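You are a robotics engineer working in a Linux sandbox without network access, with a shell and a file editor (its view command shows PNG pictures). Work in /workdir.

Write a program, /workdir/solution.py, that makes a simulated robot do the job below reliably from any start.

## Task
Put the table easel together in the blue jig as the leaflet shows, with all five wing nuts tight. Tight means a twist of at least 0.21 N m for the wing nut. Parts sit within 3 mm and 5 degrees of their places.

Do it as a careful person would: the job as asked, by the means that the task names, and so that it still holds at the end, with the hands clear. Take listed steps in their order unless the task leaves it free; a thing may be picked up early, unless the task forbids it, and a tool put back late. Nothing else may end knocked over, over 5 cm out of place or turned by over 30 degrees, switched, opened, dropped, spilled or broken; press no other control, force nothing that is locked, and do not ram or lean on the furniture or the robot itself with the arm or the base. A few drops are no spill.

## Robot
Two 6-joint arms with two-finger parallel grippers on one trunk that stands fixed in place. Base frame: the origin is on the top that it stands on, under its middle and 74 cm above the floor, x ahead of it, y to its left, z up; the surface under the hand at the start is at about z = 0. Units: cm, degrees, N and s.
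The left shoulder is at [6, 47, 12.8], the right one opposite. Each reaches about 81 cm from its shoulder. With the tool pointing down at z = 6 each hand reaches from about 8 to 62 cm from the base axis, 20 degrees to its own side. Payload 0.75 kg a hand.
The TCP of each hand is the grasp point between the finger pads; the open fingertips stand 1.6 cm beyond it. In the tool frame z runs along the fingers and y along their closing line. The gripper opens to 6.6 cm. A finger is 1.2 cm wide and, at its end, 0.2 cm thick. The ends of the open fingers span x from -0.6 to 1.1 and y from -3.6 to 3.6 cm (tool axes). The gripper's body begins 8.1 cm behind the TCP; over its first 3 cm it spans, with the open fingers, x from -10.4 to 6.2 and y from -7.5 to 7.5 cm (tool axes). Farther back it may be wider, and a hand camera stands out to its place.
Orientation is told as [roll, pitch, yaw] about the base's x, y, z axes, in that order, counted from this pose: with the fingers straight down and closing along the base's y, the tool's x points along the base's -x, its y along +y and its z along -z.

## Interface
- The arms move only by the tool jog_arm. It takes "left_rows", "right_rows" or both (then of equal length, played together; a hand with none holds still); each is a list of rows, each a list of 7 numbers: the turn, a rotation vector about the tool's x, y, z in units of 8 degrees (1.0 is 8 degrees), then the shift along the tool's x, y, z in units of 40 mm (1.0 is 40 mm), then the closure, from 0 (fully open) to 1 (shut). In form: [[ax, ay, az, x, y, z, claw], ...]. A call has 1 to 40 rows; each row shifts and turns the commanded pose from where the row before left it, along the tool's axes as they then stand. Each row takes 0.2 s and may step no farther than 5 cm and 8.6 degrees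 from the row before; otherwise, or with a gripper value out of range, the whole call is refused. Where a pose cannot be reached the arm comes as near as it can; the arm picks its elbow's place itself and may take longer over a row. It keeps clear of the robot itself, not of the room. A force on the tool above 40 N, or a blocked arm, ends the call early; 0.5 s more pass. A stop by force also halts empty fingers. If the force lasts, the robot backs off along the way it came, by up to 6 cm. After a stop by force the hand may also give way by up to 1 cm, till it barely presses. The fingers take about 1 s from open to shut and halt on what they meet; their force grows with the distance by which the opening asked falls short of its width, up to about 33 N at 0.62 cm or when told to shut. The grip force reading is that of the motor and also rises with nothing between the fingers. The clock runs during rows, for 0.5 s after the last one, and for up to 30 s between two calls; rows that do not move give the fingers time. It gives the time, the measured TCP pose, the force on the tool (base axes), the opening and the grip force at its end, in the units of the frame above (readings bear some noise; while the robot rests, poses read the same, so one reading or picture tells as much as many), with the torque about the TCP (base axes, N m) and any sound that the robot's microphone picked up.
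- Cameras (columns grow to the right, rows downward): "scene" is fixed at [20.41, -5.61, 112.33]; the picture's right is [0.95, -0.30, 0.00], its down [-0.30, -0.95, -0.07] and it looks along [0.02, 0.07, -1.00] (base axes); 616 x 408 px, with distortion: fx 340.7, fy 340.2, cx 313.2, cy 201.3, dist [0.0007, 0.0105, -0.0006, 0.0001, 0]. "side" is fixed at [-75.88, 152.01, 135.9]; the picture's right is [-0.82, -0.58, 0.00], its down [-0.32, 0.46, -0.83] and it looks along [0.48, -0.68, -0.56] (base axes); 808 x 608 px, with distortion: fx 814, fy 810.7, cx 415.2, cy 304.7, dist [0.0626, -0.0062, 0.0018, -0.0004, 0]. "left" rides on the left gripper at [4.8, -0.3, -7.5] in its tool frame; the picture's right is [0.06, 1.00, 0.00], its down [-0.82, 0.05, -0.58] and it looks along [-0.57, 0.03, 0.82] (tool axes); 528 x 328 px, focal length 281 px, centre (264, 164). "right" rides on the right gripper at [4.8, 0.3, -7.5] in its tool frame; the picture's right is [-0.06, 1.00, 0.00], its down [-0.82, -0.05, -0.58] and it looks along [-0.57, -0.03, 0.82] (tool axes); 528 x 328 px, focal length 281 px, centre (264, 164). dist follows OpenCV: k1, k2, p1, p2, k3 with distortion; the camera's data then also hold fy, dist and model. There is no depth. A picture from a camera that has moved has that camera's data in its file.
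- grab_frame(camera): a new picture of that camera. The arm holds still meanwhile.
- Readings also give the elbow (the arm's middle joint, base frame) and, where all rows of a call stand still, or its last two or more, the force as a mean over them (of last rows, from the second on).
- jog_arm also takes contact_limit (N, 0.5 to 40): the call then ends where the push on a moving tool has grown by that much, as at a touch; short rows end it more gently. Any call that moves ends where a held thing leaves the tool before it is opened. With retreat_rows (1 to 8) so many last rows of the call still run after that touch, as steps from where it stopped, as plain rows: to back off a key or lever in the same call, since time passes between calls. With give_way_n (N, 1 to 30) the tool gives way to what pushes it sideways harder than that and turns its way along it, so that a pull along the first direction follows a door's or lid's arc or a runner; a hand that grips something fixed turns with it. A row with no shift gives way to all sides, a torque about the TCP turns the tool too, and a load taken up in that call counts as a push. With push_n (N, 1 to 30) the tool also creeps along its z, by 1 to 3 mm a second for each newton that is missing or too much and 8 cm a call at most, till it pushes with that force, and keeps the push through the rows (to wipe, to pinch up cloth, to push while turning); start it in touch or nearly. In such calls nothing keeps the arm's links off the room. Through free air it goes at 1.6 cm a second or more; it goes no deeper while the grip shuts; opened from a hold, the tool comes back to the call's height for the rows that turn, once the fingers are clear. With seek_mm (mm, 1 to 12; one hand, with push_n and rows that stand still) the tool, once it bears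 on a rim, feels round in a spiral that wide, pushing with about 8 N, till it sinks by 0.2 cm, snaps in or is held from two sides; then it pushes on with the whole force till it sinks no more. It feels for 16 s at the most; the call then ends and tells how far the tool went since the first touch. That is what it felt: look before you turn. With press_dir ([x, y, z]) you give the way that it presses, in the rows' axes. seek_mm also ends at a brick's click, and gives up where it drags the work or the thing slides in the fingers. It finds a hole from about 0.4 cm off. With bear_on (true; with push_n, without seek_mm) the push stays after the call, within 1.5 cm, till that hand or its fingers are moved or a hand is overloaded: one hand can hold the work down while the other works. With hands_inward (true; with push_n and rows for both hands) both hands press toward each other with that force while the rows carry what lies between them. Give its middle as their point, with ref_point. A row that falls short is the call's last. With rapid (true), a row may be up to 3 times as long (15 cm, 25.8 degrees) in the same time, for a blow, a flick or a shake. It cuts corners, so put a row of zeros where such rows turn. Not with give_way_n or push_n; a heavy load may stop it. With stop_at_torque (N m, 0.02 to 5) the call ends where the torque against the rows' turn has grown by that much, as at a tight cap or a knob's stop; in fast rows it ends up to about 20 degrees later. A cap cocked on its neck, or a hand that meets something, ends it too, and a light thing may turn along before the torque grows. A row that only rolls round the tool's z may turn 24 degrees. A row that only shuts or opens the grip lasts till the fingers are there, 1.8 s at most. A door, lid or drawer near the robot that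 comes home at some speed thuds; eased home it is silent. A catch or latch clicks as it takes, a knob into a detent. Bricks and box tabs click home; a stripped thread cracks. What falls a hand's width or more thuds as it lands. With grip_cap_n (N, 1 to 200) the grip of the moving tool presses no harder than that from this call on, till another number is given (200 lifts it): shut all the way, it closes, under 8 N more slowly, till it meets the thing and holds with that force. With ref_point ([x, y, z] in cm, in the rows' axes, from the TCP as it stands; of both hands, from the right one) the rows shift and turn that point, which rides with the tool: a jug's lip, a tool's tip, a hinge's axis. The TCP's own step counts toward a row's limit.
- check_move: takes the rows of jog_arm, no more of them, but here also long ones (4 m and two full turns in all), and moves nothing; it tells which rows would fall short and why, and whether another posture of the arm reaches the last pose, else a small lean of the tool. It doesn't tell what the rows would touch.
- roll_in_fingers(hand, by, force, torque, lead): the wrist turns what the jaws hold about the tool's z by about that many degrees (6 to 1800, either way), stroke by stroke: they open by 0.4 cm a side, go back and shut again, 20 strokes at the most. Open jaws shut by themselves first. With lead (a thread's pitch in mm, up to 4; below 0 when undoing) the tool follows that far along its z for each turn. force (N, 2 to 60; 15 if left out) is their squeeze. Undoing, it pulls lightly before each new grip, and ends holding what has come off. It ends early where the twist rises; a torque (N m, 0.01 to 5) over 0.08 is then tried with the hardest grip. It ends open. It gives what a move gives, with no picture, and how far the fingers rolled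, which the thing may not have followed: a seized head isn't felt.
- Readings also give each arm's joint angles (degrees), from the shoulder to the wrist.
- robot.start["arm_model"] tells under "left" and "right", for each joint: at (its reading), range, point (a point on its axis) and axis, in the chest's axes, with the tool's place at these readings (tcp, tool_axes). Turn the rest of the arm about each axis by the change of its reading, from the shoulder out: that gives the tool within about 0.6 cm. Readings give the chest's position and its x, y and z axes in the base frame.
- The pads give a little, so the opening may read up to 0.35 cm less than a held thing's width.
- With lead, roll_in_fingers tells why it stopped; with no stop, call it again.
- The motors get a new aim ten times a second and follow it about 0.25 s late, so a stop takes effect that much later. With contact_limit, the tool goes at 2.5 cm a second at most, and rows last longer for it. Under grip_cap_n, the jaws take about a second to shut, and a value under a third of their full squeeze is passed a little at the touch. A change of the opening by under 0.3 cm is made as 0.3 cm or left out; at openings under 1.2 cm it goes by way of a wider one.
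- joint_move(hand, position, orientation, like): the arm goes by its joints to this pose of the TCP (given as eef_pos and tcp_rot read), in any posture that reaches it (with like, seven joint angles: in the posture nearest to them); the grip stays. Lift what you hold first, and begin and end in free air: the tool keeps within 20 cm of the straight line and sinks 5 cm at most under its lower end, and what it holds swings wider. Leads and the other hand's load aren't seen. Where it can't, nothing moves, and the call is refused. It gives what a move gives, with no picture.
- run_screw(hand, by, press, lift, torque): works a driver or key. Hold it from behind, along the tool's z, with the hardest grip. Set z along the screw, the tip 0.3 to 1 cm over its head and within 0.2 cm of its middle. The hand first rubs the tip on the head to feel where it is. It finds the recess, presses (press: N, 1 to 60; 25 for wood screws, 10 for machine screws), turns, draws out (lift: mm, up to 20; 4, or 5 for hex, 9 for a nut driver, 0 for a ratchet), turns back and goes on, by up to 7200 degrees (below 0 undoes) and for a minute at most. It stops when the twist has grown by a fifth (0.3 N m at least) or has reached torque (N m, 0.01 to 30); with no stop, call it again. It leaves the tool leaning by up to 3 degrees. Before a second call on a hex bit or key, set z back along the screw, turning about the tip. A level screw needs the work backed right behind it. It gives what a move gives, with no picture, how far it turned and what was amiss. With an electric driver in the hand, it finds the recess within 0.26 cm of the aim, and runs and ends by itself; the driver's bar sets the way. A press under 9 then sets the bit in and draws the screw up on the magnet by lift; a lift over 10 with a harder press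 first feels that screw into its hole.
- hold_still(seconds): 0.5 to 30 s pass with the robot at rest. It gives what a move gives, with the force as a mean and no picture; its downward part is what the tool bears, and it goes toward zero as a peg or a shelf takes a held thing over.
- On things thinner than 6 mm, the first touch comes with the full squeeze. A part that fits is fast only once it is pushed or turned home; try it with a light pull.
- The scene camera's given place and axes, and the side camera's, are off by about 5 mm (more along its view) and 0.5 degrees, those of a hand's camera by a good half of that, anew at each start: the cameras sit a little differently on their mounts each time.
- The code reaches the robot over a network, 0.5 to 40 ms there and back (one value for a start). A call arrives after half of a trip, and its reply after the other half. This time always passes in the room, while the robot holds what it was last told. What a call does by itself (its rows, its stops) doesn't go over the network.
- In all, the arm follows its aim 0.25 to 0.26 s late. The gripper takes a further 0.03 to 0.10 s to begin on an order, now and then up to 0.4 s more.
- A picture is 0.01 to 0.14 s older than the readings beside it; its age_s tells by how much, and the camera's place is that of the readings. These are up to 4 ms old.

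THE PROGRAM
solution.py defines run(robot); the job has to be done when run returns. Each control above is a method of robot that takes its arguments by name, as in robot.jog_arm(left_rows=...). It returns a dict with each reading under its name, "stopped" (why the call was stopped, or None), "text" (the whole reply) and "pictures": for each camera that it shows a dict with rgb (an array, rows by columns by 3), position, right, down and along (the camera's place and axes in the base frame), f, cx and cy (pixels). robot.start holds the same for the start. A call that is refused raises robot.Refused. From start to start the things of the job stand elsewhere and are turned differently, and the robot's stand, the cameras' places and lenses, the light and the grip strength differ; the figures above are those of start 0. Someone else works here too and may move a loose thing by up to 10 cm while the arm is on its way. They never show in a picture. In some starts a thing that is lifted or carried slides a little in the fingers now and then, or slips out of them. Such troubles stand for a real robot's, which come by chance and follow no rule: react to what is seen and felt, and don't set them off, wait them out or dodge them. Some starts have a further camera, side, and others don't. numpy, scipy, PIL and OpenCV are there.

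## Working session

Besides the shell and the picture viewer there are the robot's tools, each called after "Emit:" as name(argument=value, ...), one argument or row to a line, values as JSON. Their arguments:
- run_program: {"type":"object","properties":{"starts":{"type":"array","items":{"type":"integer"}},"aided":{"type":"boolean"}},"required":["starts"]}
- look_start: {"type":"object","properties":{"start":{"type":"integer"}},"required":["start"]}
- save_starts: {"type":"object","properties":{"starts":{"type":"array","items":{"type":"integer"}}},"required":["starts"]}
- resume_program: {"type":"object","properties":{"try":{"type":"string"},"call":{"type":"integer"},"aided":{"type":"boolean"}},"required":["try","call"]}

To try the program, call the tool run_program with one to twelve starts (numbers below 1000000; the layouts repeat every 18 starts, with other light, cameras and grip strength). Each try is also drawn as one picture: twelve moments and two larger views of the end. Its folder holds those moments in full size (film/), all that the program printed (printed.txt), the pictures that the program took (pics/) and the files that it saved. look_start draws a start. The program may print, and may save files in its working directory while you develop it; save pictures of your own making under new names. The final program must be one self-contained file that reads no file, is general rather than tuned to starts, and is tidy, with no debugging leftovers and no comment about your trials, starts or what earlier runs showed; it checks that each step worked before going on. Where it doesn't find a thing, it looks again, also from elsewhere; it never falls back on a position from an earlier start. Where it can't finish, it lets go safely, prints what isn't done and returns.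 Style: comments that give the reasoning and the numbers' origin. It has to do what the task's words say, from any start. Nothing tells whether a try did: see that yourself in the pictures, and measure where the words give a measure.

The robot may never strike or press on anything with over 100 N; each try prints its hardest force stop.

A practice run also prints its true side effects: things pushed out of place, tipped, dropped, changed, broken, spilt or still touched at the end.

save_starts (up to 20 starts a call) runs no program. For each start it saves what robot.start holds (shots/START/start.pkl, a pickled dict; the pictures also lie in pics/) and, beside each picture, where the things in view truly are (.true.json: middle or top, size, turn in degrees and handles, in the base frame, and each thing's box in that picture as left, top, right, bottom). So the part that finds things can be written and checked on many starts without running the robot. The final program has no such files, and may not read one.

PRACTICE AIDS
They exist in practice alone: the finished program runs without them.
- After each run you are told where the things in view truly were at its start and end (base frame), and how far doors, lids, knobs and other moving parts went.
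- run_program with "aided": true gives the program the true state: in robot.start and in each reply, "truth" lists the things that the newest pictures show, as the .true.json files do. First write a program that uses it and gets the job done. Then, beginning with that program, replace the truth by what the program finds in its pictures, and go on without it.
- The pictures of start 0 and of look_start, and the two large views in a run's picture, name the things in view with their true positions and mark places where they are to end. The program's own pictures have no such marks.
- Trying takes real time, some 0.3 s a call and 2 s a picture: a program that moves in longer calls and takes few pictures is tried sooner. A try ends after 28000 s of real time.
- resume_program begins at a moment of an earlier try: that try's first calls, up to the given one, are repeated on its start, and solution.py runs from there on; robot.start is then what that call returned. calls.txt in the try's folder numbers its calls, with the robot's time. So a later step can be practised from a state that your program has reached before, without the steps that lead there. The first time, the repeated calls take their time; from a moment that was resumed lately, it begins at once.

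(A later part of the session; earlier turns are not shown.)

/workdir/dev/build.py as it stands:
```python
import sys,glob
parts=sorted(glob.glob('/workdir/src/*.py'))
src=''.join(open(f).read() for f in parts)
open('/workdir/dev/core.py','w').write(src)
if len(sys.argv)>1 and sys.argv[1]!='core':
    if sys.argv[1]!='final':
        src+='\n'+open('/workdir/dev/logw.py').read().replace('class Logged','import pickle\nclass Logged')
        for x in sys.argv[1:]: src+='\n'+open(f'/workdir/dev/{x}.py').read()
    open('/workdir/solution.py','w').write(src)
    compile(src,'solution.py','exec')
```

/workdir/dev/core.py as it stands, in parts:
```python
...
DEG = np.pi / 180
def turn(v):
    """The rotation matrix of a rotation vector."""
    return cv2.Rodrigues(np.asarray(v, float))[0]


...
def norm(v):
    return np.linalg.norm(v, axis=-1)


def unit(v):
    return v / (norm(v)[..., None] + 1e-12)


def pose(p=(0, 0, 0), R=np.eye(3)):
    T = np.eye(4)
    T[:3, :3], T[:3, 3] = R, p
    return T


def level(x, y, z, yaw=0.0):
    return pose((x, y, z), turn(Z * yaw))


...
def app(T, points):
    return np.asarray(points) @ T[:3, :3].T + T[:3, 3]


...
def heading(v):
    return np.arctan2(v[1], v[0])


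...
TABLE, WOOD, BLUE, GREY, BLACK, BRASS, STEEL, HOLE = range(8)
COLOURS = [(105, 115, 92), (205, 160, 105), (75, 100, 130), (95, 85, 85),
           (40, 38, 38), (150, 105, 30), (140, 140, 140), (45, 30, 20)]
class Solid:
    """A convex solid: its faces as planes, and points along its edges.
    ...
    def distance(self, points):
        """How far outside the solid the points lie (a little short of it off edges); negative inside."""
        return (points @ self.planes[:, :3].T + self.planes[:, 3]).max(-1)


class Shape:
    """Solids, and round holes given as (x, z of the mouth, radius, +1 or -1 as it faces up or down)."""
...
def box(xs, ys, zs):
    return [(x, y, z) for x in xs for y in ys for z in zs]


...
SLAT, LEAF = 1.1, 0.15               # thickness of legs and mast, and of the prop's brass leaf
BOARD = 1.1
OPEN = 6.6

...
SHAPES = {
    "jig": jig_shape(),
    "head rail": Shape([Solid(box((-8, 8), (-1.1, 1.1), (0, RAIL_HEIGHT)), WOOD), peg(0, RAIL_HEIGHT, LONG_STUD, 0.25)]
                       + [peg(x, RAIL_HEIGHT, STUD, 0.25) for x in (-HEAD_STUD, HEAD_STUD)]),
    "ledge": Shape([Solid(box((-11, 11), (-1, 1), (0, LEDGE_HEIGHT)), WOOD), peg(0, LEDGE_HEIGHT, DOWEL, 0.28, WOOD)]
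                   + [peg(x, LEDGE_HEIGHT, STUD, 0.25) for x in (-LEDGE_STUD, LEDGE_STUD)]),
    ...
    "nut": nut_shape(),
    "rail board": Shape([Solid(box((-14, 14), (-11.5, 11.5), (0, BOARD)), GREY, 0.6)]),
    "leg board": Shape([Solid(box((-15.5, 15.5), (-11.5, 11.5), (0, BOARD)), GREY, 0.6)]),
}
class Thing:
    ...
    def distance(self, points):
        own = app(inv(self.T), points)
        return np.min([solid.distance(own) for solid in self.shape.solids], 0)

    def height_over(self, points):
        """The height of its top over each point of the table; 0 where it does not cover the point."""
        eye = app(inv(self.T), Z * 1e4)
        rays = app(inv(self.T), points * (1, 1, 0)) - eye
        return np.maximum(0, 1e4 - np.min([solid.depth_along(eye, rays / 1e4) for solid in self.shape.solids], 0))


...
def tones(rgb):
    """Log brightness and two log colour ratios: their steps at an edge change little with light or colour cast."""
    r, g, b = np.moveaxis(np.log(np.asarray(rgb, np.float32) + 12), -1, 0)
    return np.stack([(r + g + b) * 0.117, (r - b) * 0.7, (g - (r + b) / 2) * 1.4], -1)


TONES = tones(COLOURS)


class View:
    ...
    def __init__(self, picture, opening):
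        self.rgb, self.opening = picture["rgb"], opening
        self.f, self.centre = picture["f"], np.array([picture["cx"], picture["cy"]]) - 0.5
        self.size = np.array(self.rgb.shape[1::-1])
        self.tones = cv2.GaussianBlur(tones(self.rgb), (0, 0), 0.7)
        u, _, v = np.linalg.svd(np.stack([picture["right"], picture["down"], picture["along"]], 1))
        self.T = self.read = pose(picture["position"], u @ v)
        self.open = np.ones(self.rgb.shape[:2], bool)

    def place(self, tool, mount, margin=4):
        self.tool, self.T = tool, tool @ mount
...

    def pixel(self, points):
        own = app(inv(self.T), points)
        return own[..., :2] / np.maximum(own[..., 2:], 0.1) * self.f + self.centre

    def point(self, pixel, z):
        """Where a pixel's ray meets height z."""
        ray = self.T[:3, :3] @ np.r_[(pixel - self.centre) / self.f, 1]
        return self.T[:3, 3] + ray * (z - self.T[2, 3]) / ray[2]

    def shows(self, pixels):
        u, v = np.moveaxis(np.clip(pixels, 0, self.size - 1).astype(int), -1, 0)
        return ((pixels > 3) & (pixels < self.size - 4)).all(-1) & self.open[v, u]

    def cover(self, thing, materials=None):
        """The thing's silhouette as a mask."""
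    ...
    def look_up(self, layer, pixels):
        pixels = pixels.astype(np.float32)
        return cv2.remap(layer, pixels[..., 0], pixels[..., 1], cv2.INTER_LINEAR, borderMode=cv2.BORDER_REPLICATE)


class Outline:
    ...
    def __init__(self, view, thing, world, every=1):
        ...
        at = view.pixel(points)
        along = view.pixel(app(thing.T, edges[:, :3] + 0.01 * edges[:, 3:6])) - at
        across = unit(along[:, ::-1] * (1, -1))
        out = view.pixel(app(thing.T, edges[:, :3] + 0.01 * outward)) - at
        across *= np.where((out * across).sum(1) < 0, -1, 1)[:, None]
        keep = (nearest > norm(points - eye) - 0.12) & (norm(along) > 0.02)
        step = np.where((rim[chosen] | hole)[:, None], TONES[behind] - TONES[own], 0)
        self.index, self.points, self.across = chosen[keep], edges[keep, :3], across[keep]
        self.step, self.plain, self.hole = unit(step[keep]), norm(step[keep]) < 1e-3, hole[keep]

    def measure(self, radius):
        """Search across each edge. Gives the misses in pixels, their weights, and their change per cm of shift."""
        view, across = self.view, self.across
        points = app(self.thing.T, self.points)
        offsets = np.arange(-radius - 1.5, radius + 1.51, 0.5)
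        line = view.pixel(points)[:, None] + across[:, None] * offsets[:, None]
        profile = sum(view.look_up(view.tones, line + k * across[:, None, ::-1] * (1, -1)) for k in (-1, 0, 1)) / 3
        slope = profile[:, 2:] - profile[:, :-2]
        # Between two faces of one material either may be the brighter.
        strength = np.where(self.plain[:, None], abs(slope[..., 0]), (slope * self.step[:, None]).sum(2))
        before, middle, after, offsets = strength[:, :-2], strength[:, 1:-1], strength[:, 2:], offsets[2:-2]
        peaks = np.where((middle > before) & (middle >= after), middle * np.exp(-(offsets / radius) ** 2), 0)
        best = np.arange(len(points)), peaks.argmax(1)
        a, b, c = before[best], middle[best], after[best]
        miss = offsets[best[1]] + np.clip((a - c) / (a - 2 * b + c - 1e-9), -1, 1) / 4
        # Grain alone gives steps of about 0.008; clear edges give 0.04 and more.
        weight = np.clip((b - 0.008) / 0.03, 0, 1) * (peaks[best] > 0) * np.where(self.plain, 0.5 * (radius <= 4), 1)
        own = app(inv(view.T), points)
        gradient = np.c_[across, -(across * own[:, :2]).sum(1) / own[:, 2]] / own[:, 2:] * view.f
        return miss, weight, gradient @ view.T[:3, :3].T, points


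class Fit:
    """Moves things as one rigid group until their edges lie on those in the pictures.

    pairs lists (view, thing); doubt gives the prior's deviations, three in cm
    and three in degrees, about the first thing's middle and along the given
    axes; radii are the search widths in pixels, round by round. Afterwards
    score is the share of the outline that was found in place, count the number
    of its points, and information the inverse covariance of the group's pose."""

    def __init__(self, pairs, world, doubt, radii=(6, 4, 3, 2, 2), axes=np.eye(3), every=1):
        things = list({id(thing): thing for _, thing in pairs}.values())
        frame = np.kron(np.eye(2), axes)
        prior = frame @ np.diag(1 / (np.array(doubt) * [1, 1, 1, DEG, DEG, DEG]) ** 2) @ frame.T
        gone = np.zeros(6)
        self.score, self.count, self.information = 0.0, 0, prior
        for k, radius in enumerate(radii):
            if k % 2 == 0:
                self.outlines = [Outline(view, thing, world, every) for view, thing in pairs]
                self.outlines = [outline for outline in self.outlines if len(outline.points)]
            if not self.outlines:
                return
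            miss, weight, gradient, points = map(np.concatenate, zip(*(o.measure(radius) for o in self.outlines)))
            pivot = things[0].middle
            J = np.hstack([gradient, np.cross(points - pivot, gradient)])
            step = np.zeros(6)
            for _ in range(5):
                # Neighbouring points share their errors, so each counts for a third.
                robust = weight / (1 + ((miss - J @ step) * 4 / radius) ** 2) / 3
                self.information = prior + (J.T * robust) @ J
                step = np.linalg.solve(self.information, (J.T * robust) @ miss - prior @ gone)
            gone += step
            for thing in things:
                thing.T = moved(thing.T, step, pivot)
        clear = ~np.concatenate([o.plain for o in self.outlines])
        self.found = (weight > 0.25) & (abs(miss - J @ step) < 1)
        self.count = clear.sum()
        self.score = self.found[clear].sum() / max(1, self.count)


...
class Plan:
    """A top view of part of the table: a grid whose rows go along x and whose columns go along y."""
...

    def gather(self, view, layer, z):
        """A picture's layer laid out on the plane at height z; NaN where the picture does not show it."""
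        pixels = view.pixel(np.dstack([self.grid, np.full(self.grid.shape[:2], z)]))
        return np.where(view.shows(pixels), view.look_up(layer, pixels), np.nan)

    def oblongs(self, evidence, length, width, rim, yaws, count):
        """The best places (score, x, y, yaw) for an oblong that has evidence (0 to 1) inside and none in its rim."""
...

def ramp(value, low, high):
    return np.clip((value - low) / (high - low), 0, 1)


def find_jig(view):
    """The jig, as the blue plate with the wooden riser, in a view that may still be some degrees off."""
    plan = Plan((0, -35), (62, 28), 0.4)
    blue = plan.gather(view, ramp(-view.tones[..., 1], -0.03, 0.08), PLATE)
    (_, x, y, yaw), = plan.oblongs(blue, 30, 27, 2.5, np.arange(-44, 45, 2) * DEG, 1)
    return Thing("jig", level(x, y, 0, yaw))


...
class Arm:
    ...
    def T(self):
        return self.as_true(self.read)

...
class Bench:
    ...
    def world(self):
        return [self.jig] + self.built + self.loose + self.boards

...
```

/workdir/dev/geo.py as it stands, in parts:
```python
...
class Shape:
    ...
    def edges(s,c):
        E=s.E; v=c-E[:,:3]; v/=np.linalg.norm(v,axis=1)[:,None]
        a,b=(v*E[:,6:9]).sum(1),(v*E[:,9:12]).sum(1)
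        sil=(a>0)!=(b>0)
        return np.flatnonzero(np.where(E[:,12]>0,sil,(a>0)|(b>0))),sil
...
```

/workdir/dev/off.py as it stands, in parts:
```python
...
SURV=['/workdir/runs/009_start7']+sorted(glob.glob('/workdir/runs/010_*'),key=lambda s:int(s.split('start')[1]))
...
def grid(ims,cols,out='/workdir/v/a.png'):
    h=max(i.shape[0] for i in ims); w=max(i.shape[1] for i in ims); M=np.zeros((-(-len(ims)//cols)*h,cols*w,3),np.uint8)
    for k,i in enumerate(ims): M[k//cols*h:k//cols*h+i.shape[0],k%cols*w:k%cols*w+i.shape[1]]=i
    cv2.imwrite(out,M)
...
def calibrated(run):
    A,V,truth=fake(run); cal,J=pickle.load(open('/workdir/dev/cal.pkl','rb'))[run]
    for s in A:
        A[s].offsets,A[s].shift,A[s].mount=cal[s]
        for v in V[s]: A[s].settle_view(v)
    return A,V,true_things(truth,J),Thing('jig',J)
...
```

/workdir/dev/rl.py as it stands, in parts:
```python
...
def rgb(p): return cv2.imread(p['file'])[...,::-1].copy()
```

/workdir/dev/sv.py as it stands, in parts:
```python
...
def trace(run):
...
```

View /workdir/v/a.png

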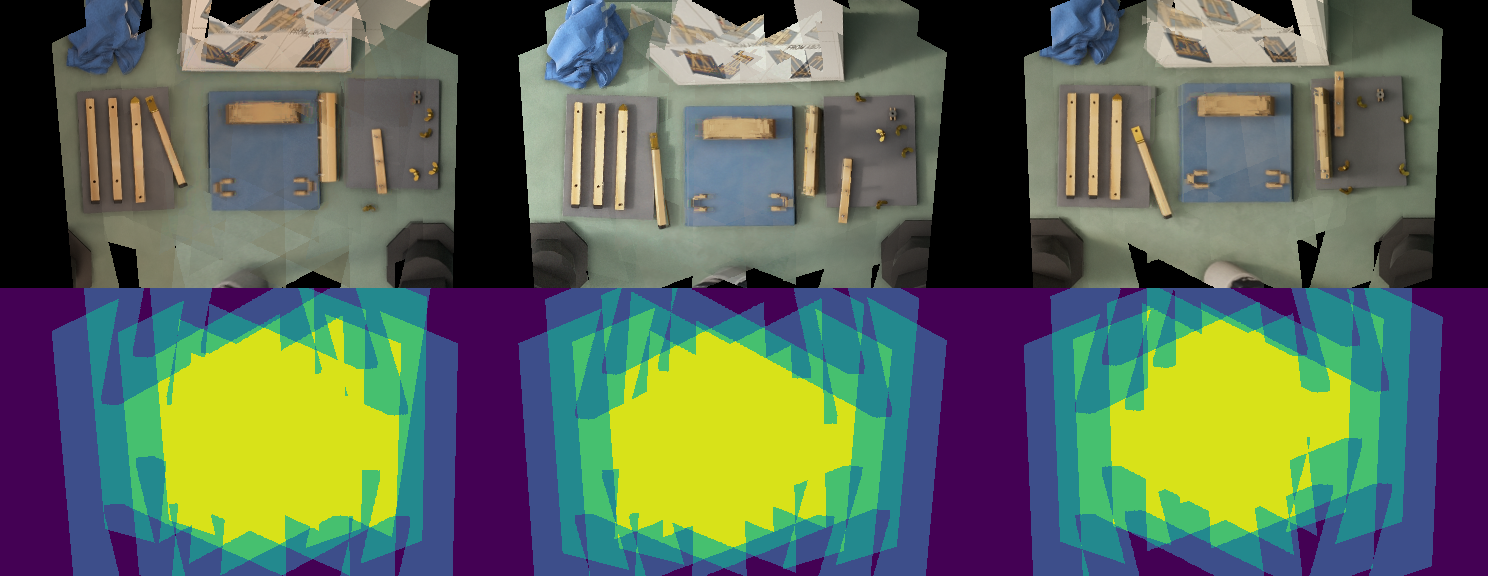

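```bash
cd /workdir && python - <<'E'
s=open('src/20_shapes.py').read()
s=s.replace('''    "rail board": Shape([Solid(box((-14, 14), (-11.5, 11.5), (0, BOARD)), GREY, 0.6)]),''','''    "rail board": Shape([Solid(box((-14, 14), (-11.5, 11.5), (0, BOARD)), GREY, 0.6)]
                        + [Solid(box((7.5, 10.5), (y - 0.15, y + 0.15), (BOARD, STAND[2])), WOOD) for y in (-6.45, -5.55)]),''')
s=s.replace("BOARD = 1.1\n","BOARD, STAND = 1.1, (9, -6, 1.9)      # the boards' thickness; the top of the washer's stand on the rail board\n")
open('src/20_shapes.py','w').write(s)

s=open('src/30_sight.py').read()
s=s.replace('''    def pixel(self, points):''','''    def warmth(self):
        """How surely each pixel shows wood or brass: redder than the camera's grey (cast), or a glint."""
        return np.maximum(ramp(self.tones[..., 1] - self.cast, 0.05, 0.11), ramp(self.tones[..., 0], 1.86, 1.92))

    def pixel(self, points):''')
s=s.replace('''TONES = tones(COLOURS)
''','''def ramp(value, low, high):
    return np.clip((value - low) / (high - low), 0, 1)


TONES = tones(COLOURS)
''')
s=s.replace("        self.open = np.ones(self.rgb.shape[:2], bool)\n","        self.open = np.ones(self.rgb.shape[:2], bool)\n        self.cast = np.median(self.tones[:100, :, 1])\n")
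s=s.replace('''        self.step, self.plain, self.hole = unit(step[keep]), norm(step[keep]) < 1e-3, hole[keep]''','''        self.step, self.plain = unit(step[keep]), norm(step[keep]) < 1e-3
        self.mirror = ((own == STEEL) & (behind != WOOD))[keep]      # steel may be brighter or darker than its ground
        self.mark = abs(edges[keep, 3]) < 0.95                       # ends, holes and studs tell long parts apart''')
s=s.replace('''(slope * self.step[:, None]).sum(2))''','''(slope * self.step[:, None]).sum(2))
        strength[self.mirror] = norm(slope[self.mirror])''')
s=s.replace('''        self.found = (weight > 0.25) & (abs(miss - J @ step) < 1)
        self.count = clear.sum()
        self.score = self.found[clear].sum() / max(1, self.count)''','''        marks = clear & np.concatenate([o.mark for o in self.outlines])
        found = (weight > 0.25) & (abs(miss - J @ step) < 1)
        self.count = clear.sum()
        self.score, self.marks = found[clear].sum() / max(1, self.count), found[marks].sum() / max(1, marks.sum())''')
s=s.replace("self.score, self.count, self.information = 0.0, 0, prior","self.score, self.marks, self.count, self.information = 0.0, 0.0, 0, prior")
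s=s.replace('''    score is the share of the outline that was found in place, count the number
    of its points, and information the inverse covariance of the group's pose."""''','''    score is the share of the outline that was found in place, marks the same for
    its telling parts, count the number of its points, and information the
    inverse covariance of the group's pose."""''')
open('src/30_sight.py','w').write(s)

s=open('src/35_find.py').read()
a=s.index('def ramp'); b=s.index('def find_jig'); s=s[:a]+s[b:]
s=s.replace('''    def gather(self, view, layer, z):
        """A picture's layer laid out on the plane at height z; NaN where the picture does not show it."""
        pixels = view.pixel(np.dstack([self.grid, np.full(self.grid.shape[:2], z)]))
        return np.where(view.shows(pixels), view.look_up(layer, pixels), np.nan)
''','''    def at(self, z):
        return np.dstack([self.grid, np.broadcast_to(z, self.grid.shape[:2])])

    def gather(self, view, layer, z):
        """A picture's layer laid out at height z (a number or a map); NaN where the picture does not show it."""
        pixels = view.pixel(self.at(z))
        return np.where(view.shows(pixels), view.look_up(layer, pixels), np.nan)

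    def blend(self, views, layers, z):
        """The mean of the views' layers at height z; NaN where none shows it."""
        maps = np.array([self.gather(view, layer, z) for view, layer in zip(views, layers)])
        count = np.isfinite(maps).sum(0)
        return np.where(count > 0, np.nansum(maps, 0) / np.maximum(count, 1), np.nan)
''')
s+='''

def ground(points, things):
    """The height of whatever lies under each point."""
    flat = points.reshape(-1, 3)
    heights = np.zeros(len(flat))
    for thing in things:
        near = norm(flat[:, :2] - thing.middle[:2]) < thing.shape.radius
        heights[near] = np.maximum(heights[near], thing.height_over(flat[near]))
    return heights.reshape(points.shape[:-1])


def unexplained(view, world):
    """The view's warmth, blanked (NaN) where known wood or brass accounts for it."""
    known = np.max([view.cover(thing, (WOOD, BRASS)) for thing in world], 0)
    return np.where(cv2.dilate(known, np.ones((5, 5))) > 0, np.nan, view.warmth()).astype(np.float32)


def find_board(kind, plan, views, world):
    """A grey board, as an oblong that is less green than the table."""
    greys = [ramp(np.percentile(view.tones[view.open, 2], 85) - view.tones[..., 2], 0.05, 0.1) for view in views]
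    size = np.ptp(SHAPES[kind].corners, axis=0)
    evidence = np.where(ground(plan.at(0), world) > 0, np.nan, plan.blend(views, greys, BOARD))
    (_, x, y, yaw), = plan.oblongs(evidence, *size[:2], 2, np.arange(-44, 45, 2) * DEG, 1)
    board = Thing(kind, level(x, y, 0, yaw))
    fit = Fit([(view, board) for view in views], world, (1, 1, 0.05, 0.1, 0.1, 3), (12, 8, 6, 4, 3, 2))
    note("board", board, None, fit, p=board.middle, yaw=heading(board.T[:3, 0]) / DEG)
    return board


# The stretch along x over which a long part shows wood or brass.
WARM_SPAN = {"ledge": (-11, 11), "head rail": (-8, 8), "leg": (-23, 2.1), "mast": (-19.4, 6.4), "prop": (-22.2, 1)}


def long_guesses(kind, x, y, yaw, world):
    """The ways in which a long part may lie on an oblong found in the plan: either way round, or a rail on its side."""
    low, high = WARM_SPAN[kind]
    rail = low == -high
    floor = np.percentile(ground(app(level(x, y, 0, yaw), np.outer(np.linspace(-8, 8, 9), X)), world), 65)
    for swing, roll in ((0, 0), (0, 90), (180, 90)) if rail else ((0, 0), (180, 0)):
        R = turn(Z * (yaw + swing * DEG)) @ turn(X * roll * DEG)
        body = SHAPES[kind].solids[0].corners @ R.T
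        middle = R @ ((low + high) / 2, 0, SHAPES[kind].solids[0].middle[2])
        yield Thing(kind, pose((x - middle[0], y - middle[1], floor - body[:, 2].min()), R))


def fit_long(part, views, world):
    return Fit([(view, part) for view in views], world, (1, 0.7, 0.6, 6, 4, 3), (10, 7, 5, 4, 3, 2), part.T[:3, :3])


def find_long(kinds, plan, views, world, z):
    """Rails and slats of the wanted kinds: warm oblongs at about height z, told apart by how well each model fits."""
    evidence = plan.blend(views, [unexplained(view, world) for view in views], z)
    rated = []
    for kind in set(kinds):
        low, high = WARM_SPAN[kind]
        for share, *place in plan.oblongs(evidence, high - low, 2.3, 1, np.arange(0, 180, 2) * DEG, len(kinds) + 1):
            for part in long_guesses(kind, *place, world) if share > 0.35 else ():
                fit = fit_long(part, views, world)
                rated.append(((fit.score + fit.marks) / 2, part))
                note("guess", part, None, fit, marks=fit.marks, share=share, p=part.middle, up=part.T[2, 2], yaw=heading(part.T[:3, 0]) / DEG)
    found, wanted = [], list(kinds)
    for rating, part in sorted(rated, key=lambda pair: -pair[0]):
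        spine = app(part.T, part.shape.solids[0].middle + np.outer((-5, 0, 5), X))
        if rating > 0.4 and part.kind in wanted and all(np.median(other.distance(spine)) > 0.3 for other in found):
            found.append(part)
            wanted.remove(part.kind)
    return found


def find_lumps(plan, views, world):
    """The middles of small warm patches that no known thing explains: wing nuts, for all one can tell from afar."""
    floor = ground(plan.at(0), world)
    evidence = plan.blend(views, [unexplained(view, world) for view in views], floor + 0.5)
    smooth = cv2.GaussianBlur(np.nan_to_num(evidence).astype(np.float32), (0, 0), 0.7 / plan.cell)
    surround = cv2.GaussianBlur(smooth, (0, 0), 2 / plan.cell)
    peak = smooth - surround
    lumps = []
    while peak.max() > 0.1:
        cell = np.unravel_index(peak.argmax(), peak.shape)
        if surround[cell] < 0.27:
            lumps.append((peak[cell], np.r_[plan.grid[cell], floor[cell] + 0.6], surround[cell]))
        peak[norm(plan.grid - plan.grid[cell]) < 2.3] = 0
    return lumps
'''
open('src/35_find.py','w').write(s)
E
python dev/build.py core; cat > dev/t12.py <<'E'
from off import *
import core
V_=int(sys.argv[1]) if len(sys.argv)>1 else 0
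G=[]
def note(what,part=None,view=None,fit=None,**kw):
    if what=='guess': G.append((part,fit,kw))
    elif V_: print('  ',what,round(fit.score,2),kw)
core.note=note
for run in SURV:
    A,V,W,jig=calibrated(run); t0=time.time(); world=[jig]; jx,jy=jig.T[:2,3]; print(run[-8:])
    for s,kinds,bk in (('right',['ledge','head rail'],'rail board'),('left',['leg','leg','mast','prop'],'leg board')):
        vs=V[s][7:]; c=np.median([np.median(v.tones[v.open,1]) for v in vs])
        for v in vs: v.cast=c
        P=Plan((6,jy-57),(jx+28,jy+5),.25) if s=='right' else Plan((6,jy-5),(jx+36,jy+60),.25)
        bd=find_board(bk,P,vs,world); world.append(bd); G.clear()
        tb=[t for t in W if t.kind==bk]
        out=f' board {norm((bd.middle-tb[0].middle)[:2]):.1f}' if tb else ' board ?'
        found=find_long(kinds,P,vs,world,2.0)
        for f in found:
            t=min([t for t in W if t.kind==f.kind],key=lambda t:norm(t.middle-f.middle)); me=[g for g in G if g[0] is f][0]
            rival=max([(g[1].score+g[1].marks)/2 for g in G if g[0] is not f and norm(g[0].middle-f.middle)<4 and (g[0].kind!=f.kind or np.trace(g[0].T[:3,:3].T@f.T[:3,:3])<2.5)]+[0])
            out+=f' | {f.kind[:4]} {me[1].score:.2f}/{me[1].marks:.2f} riv {rival:.2f} d{norm((f.middle-t.middle)[:2]):.1f} z{(f.middle-t.middle)[2]:.1f} {f.T[:3,0]@t.T[:3,0]:.0f}'
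        world+=found; print(out)
        if s=='right':
            print('   lumps',' '.join(f'{p:.2f}/{su:.2f}/'+(f'{d:.1f}' if (d:=min(norm((t.middle-x)[:2]) for t in W if t.kind=="nut"))<2 else f'({x[0]-jx:.0f},{x[1]-jy:.0f})') for p,x,su in find_lumps(P,vs,world)))
    print(f'   {time.time()-t0:.0f}s')
E
cd dev; python t12.py
```

```text
9_start7
 board 0.2 | ledg 0.87/0.76 riv 0.50 d0.2 z0.2 1 | head 0.81/0.82 riv 0.59 d0.1 z-0.1 -1
   lumps 0.55/0.20/0.4 0.55/0.21/0.4 0.55/0.20/0.3 0.54/0.16/0.5 0.53/0.18/0.3 0.41/0.23/(22,-8) 0.36/0.21/(22,-10) 0.22/0.19/(24,-6) 0.17/0.11/(22,-12) 0.10/0.14/(28,-18) 0.10/0.12/(23,-19)
 board 0.0 | leg 0.70/0.86 riv 0.53 d0.1 z0.2 1 | mast 0.78/0.75 riv 0.48 d0.1 z0.0 1 | leg 0.69/0.83 riv 0.54 d0.1 z-0.0 1 | prop 0.86/0.62 riv 0.42 d0.0 z0.2 1
   3s
_start18
 board 0.1 | head 0.86/0.90 riv 0.60 d0.1 z0.1 1 | ledg 0.82/0.67 riv 0.43 d0.1 z0.0 -1
   lumps 0.57/0.17/0.2 0.56/0.17/0.5 0.55/0.17/0.1 0.55/0.18/0.4 0.54/0.19/0.4 0.16/0.10/(-2,-16) 0.16/0.13/1.9 0.15/0.09/(-0,-15) 0.14/0.13/(-21,5) 0.11/0.11/1.8 0.10/0.05/(2,-14)
 board 0.1 | leg 0.77/0.96 riv 0.58 d0.2 z-0.1 1 | prop 0.84/0.77 riv 0.46 d0.1 z-0.0 1 | leg 0.63/0.92 riv 0.53 d0.1 z-0.1 1 | mast 0.57/0.86 riv 0.39 d0.1 z-0.0 1
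   3s
_start40
 board 0.4 | head 0.77/0.77 riv 0.53 d0.3 z0.2 -1 | ledg 0.72/0.64 riv 0.44 d0.2 z0.4 1
   lumps 0.56/0.18/0.5 0.52/0.16/0.4 0.52/0.16/0.5 0.51/0.20/0.1 0.48/0.18/0.5 0.33/0.22/(22,-8) 0.21/0.09/(23,-18) 0.13/0.07/(21,-20) 0.12/0.07/(-28,-37)
 board 0.2 | prop 0.68/0.60 riv 0.42 d0.3 z0.4 1 | mast 0.61/0.66 riv 0.36 d0.2 z0.2 1 | leg 0.54/0.72 riv 0.53 d0.2 z-0.0 1 | leg 0.52/0.50 riv 0.53 d0.1 z0.4 1
   4s
_start60
 board 0.3 | head 0.69/0.76 riv 0.37 d0.1 z0.2 1 | ledg 0.70/0.62 riv 0.33 d0.2 z0.2 -1
   lumps 0.55/0.20/0.5 0.55/0.16/0.4 0.52/0.15/0.5 0.51/0.19/0.5 0.50/0.17/0.4 0.43/0.23/(11,-16) 0.41/0.21/(-3,-16) 0.36/0.22/(-0,-16) 0.29/0.23/(9,-16) 0.24/0.18/(2,-16) 0.21/0.18/(6,-16) 0.19/0.10/(13,-20) 0.17/0.14/(14,-16) 0.16/0.11/(10,-20) 0.16/0.14/1.9 0.15/0.14/(-5,-15)
 board 0.2 | leg 0.67/0.87 riv 0.51 d0.1 z-0.1 1 | leg 0.66/0.79 riv 0.55 d0.1 z-0.0 1 | prop 0.80/0.56 riv 0.39 d0.1 z-0.1 1 | mast 0.54/0.78 riv 0.38 d0.1 z0.0 1
   3s
_start81
 board 0.2 | head 0.87/0.87 riv 0.58 d0.2 z0.3 1 | ledg 0.74/0.62 riv 0.32 d0.2 z0.1 1
   lumps 0.55/0.17/0.1 0.55/0.17/0.5 0.55/0.18/0.2 0.55/0.18/0.6 0.52/0.16/0.4 0.17/0.13/(6,-43) 0.15/0.12/1.9
 board 0.3 | leg 0.65/0.69 riv 0.55 d0.5 z0.1 1 | mast 0.60/0.72 riv 0.38 d0.2 z0.0 1 | leg 0.71/0.59 riv 0.65 d25.0 z-0.7 -1
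   3s
start104
 board 0.1 | head 0.74/0.80 riv 0.39 d0.1 z0.3 1 | ledg 0.82/0.67 riv 0.32 d0.1 z0.2 1
   lumps 0.58/0.17/0.1 0.54/0.18/0.1 0.54/0.16/0.3 0.52/0.17/0.4 0.50/0.16/0.5 0.18/0.08/(20,-14) 0.15/0.23/(20,-5) 0.13/0.11/(13,-41) 0.11/0.11/(-14,-27) 0.10/0.12/(-0,-40)
 board 0.1 | prop 0.73/0.57 riv 0.49 d0.2 z0.1 1 | leg 0.63/0.63 riv 0.53 d0.2 z0.1 1 | mast 0.59/0.65 riv 0.36 d0.0 z0.2 1 | leg 0.56/0.64 riv 0.52 d0.0 z-0.2 1
   3s
start123
 board 0.0 | ledg 0.83/0.80 riv 0.38 d0.1 z-0.3 1 | head 0.79/0.82 riv 0.61 d0.0 z0.1 1
   lumps 0.60/0.18/0.1 0.57/0.19/0.3 0.56/0.17/0.3 0.54/0.17/0.1 0.54/0.18/0.5 0.34/0.23/(22,-12) 0.20/0.23/(28,-17) 0.15/0.05/(10,-19) 0.14/0.23/(26,-19) 0.12/0.12/(9,-32)
 board 0.2 | leg 0.59/0.70 riv 0.50 d0.0 z0.0 1 | mast 0.58/0.67 riv 0.32 d0.1 z-0.0 1 | prop 0.58/0.64 riv 0.51 d0.2 z0.0 1 | leg 0.58/0.62 riv 0.58 d0.1 z0.1 1
   4s
start143
 board 0.1 | head 0.83/0.90 riv 0.73 d0.1 z0.1 1 | ledg 0.84/0.60 riv 0.33 d0.1 z0.0 1
   lumps 0.59/0.24/0.4 0.59/0.21/0.1 0.57/0.19/0.1 0.56/0.14/0.1 0.44/0.12/0.2 0.34/0.26/(23,5) 0.25/0.25/(25,-19) 0.18/0.16/1.9 0.14/0.14/(-5,-42)
 board 0.2 | leg 0.80/0.63 riv 0.50 d0.2 z0.3 1 | prop 0.83/0.60 riv 0.46 d0.2 z0.5 1 | mast 0.77/0.55 riv 0.43 d0.2 z0.5 1 | leg 0.80/0.48 riv 0.54 d0.1 z0.6 1
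   4s
start146
 board 0.4 | head 0.71/0.75 riv 0.52 d0.5 z0.2 1 | ledg 0.78/0.52 riv 0.34 d0.2 z0.7 1
   lumps 0.57/0.23/0.4 0.57/0.19/0.1 0.56/0.17/0.4 0.56/0.19/0.3 0.51/0.12/0.6 0.36/0.20/(28,-3) 0.35/0.18/(28,-5) 0.33/0.25/(21,-15) 0.32/0.18/(28,0) 0.27/0.14/(28,3) 0.17/0.11/(20,-25) 0.14/0.06/(8,-22) 0.13/0.16/(15,-16) 0.13/0.13/(11,-34) 0.11/0.16/(11,-18)
 board 0.0 | prop 0.77/0.67 riv 0.52 d0.2 z0.1 1 | mast 0.62/0.78 riv 0.36 d0.1 z-0.1 1 | leg 0.60/0.77 riv 0.53 d0.0 z-0.2 1 | leg 0.56/0.80 riv 0.58 d0.1 z-0.1 1
   4s
```

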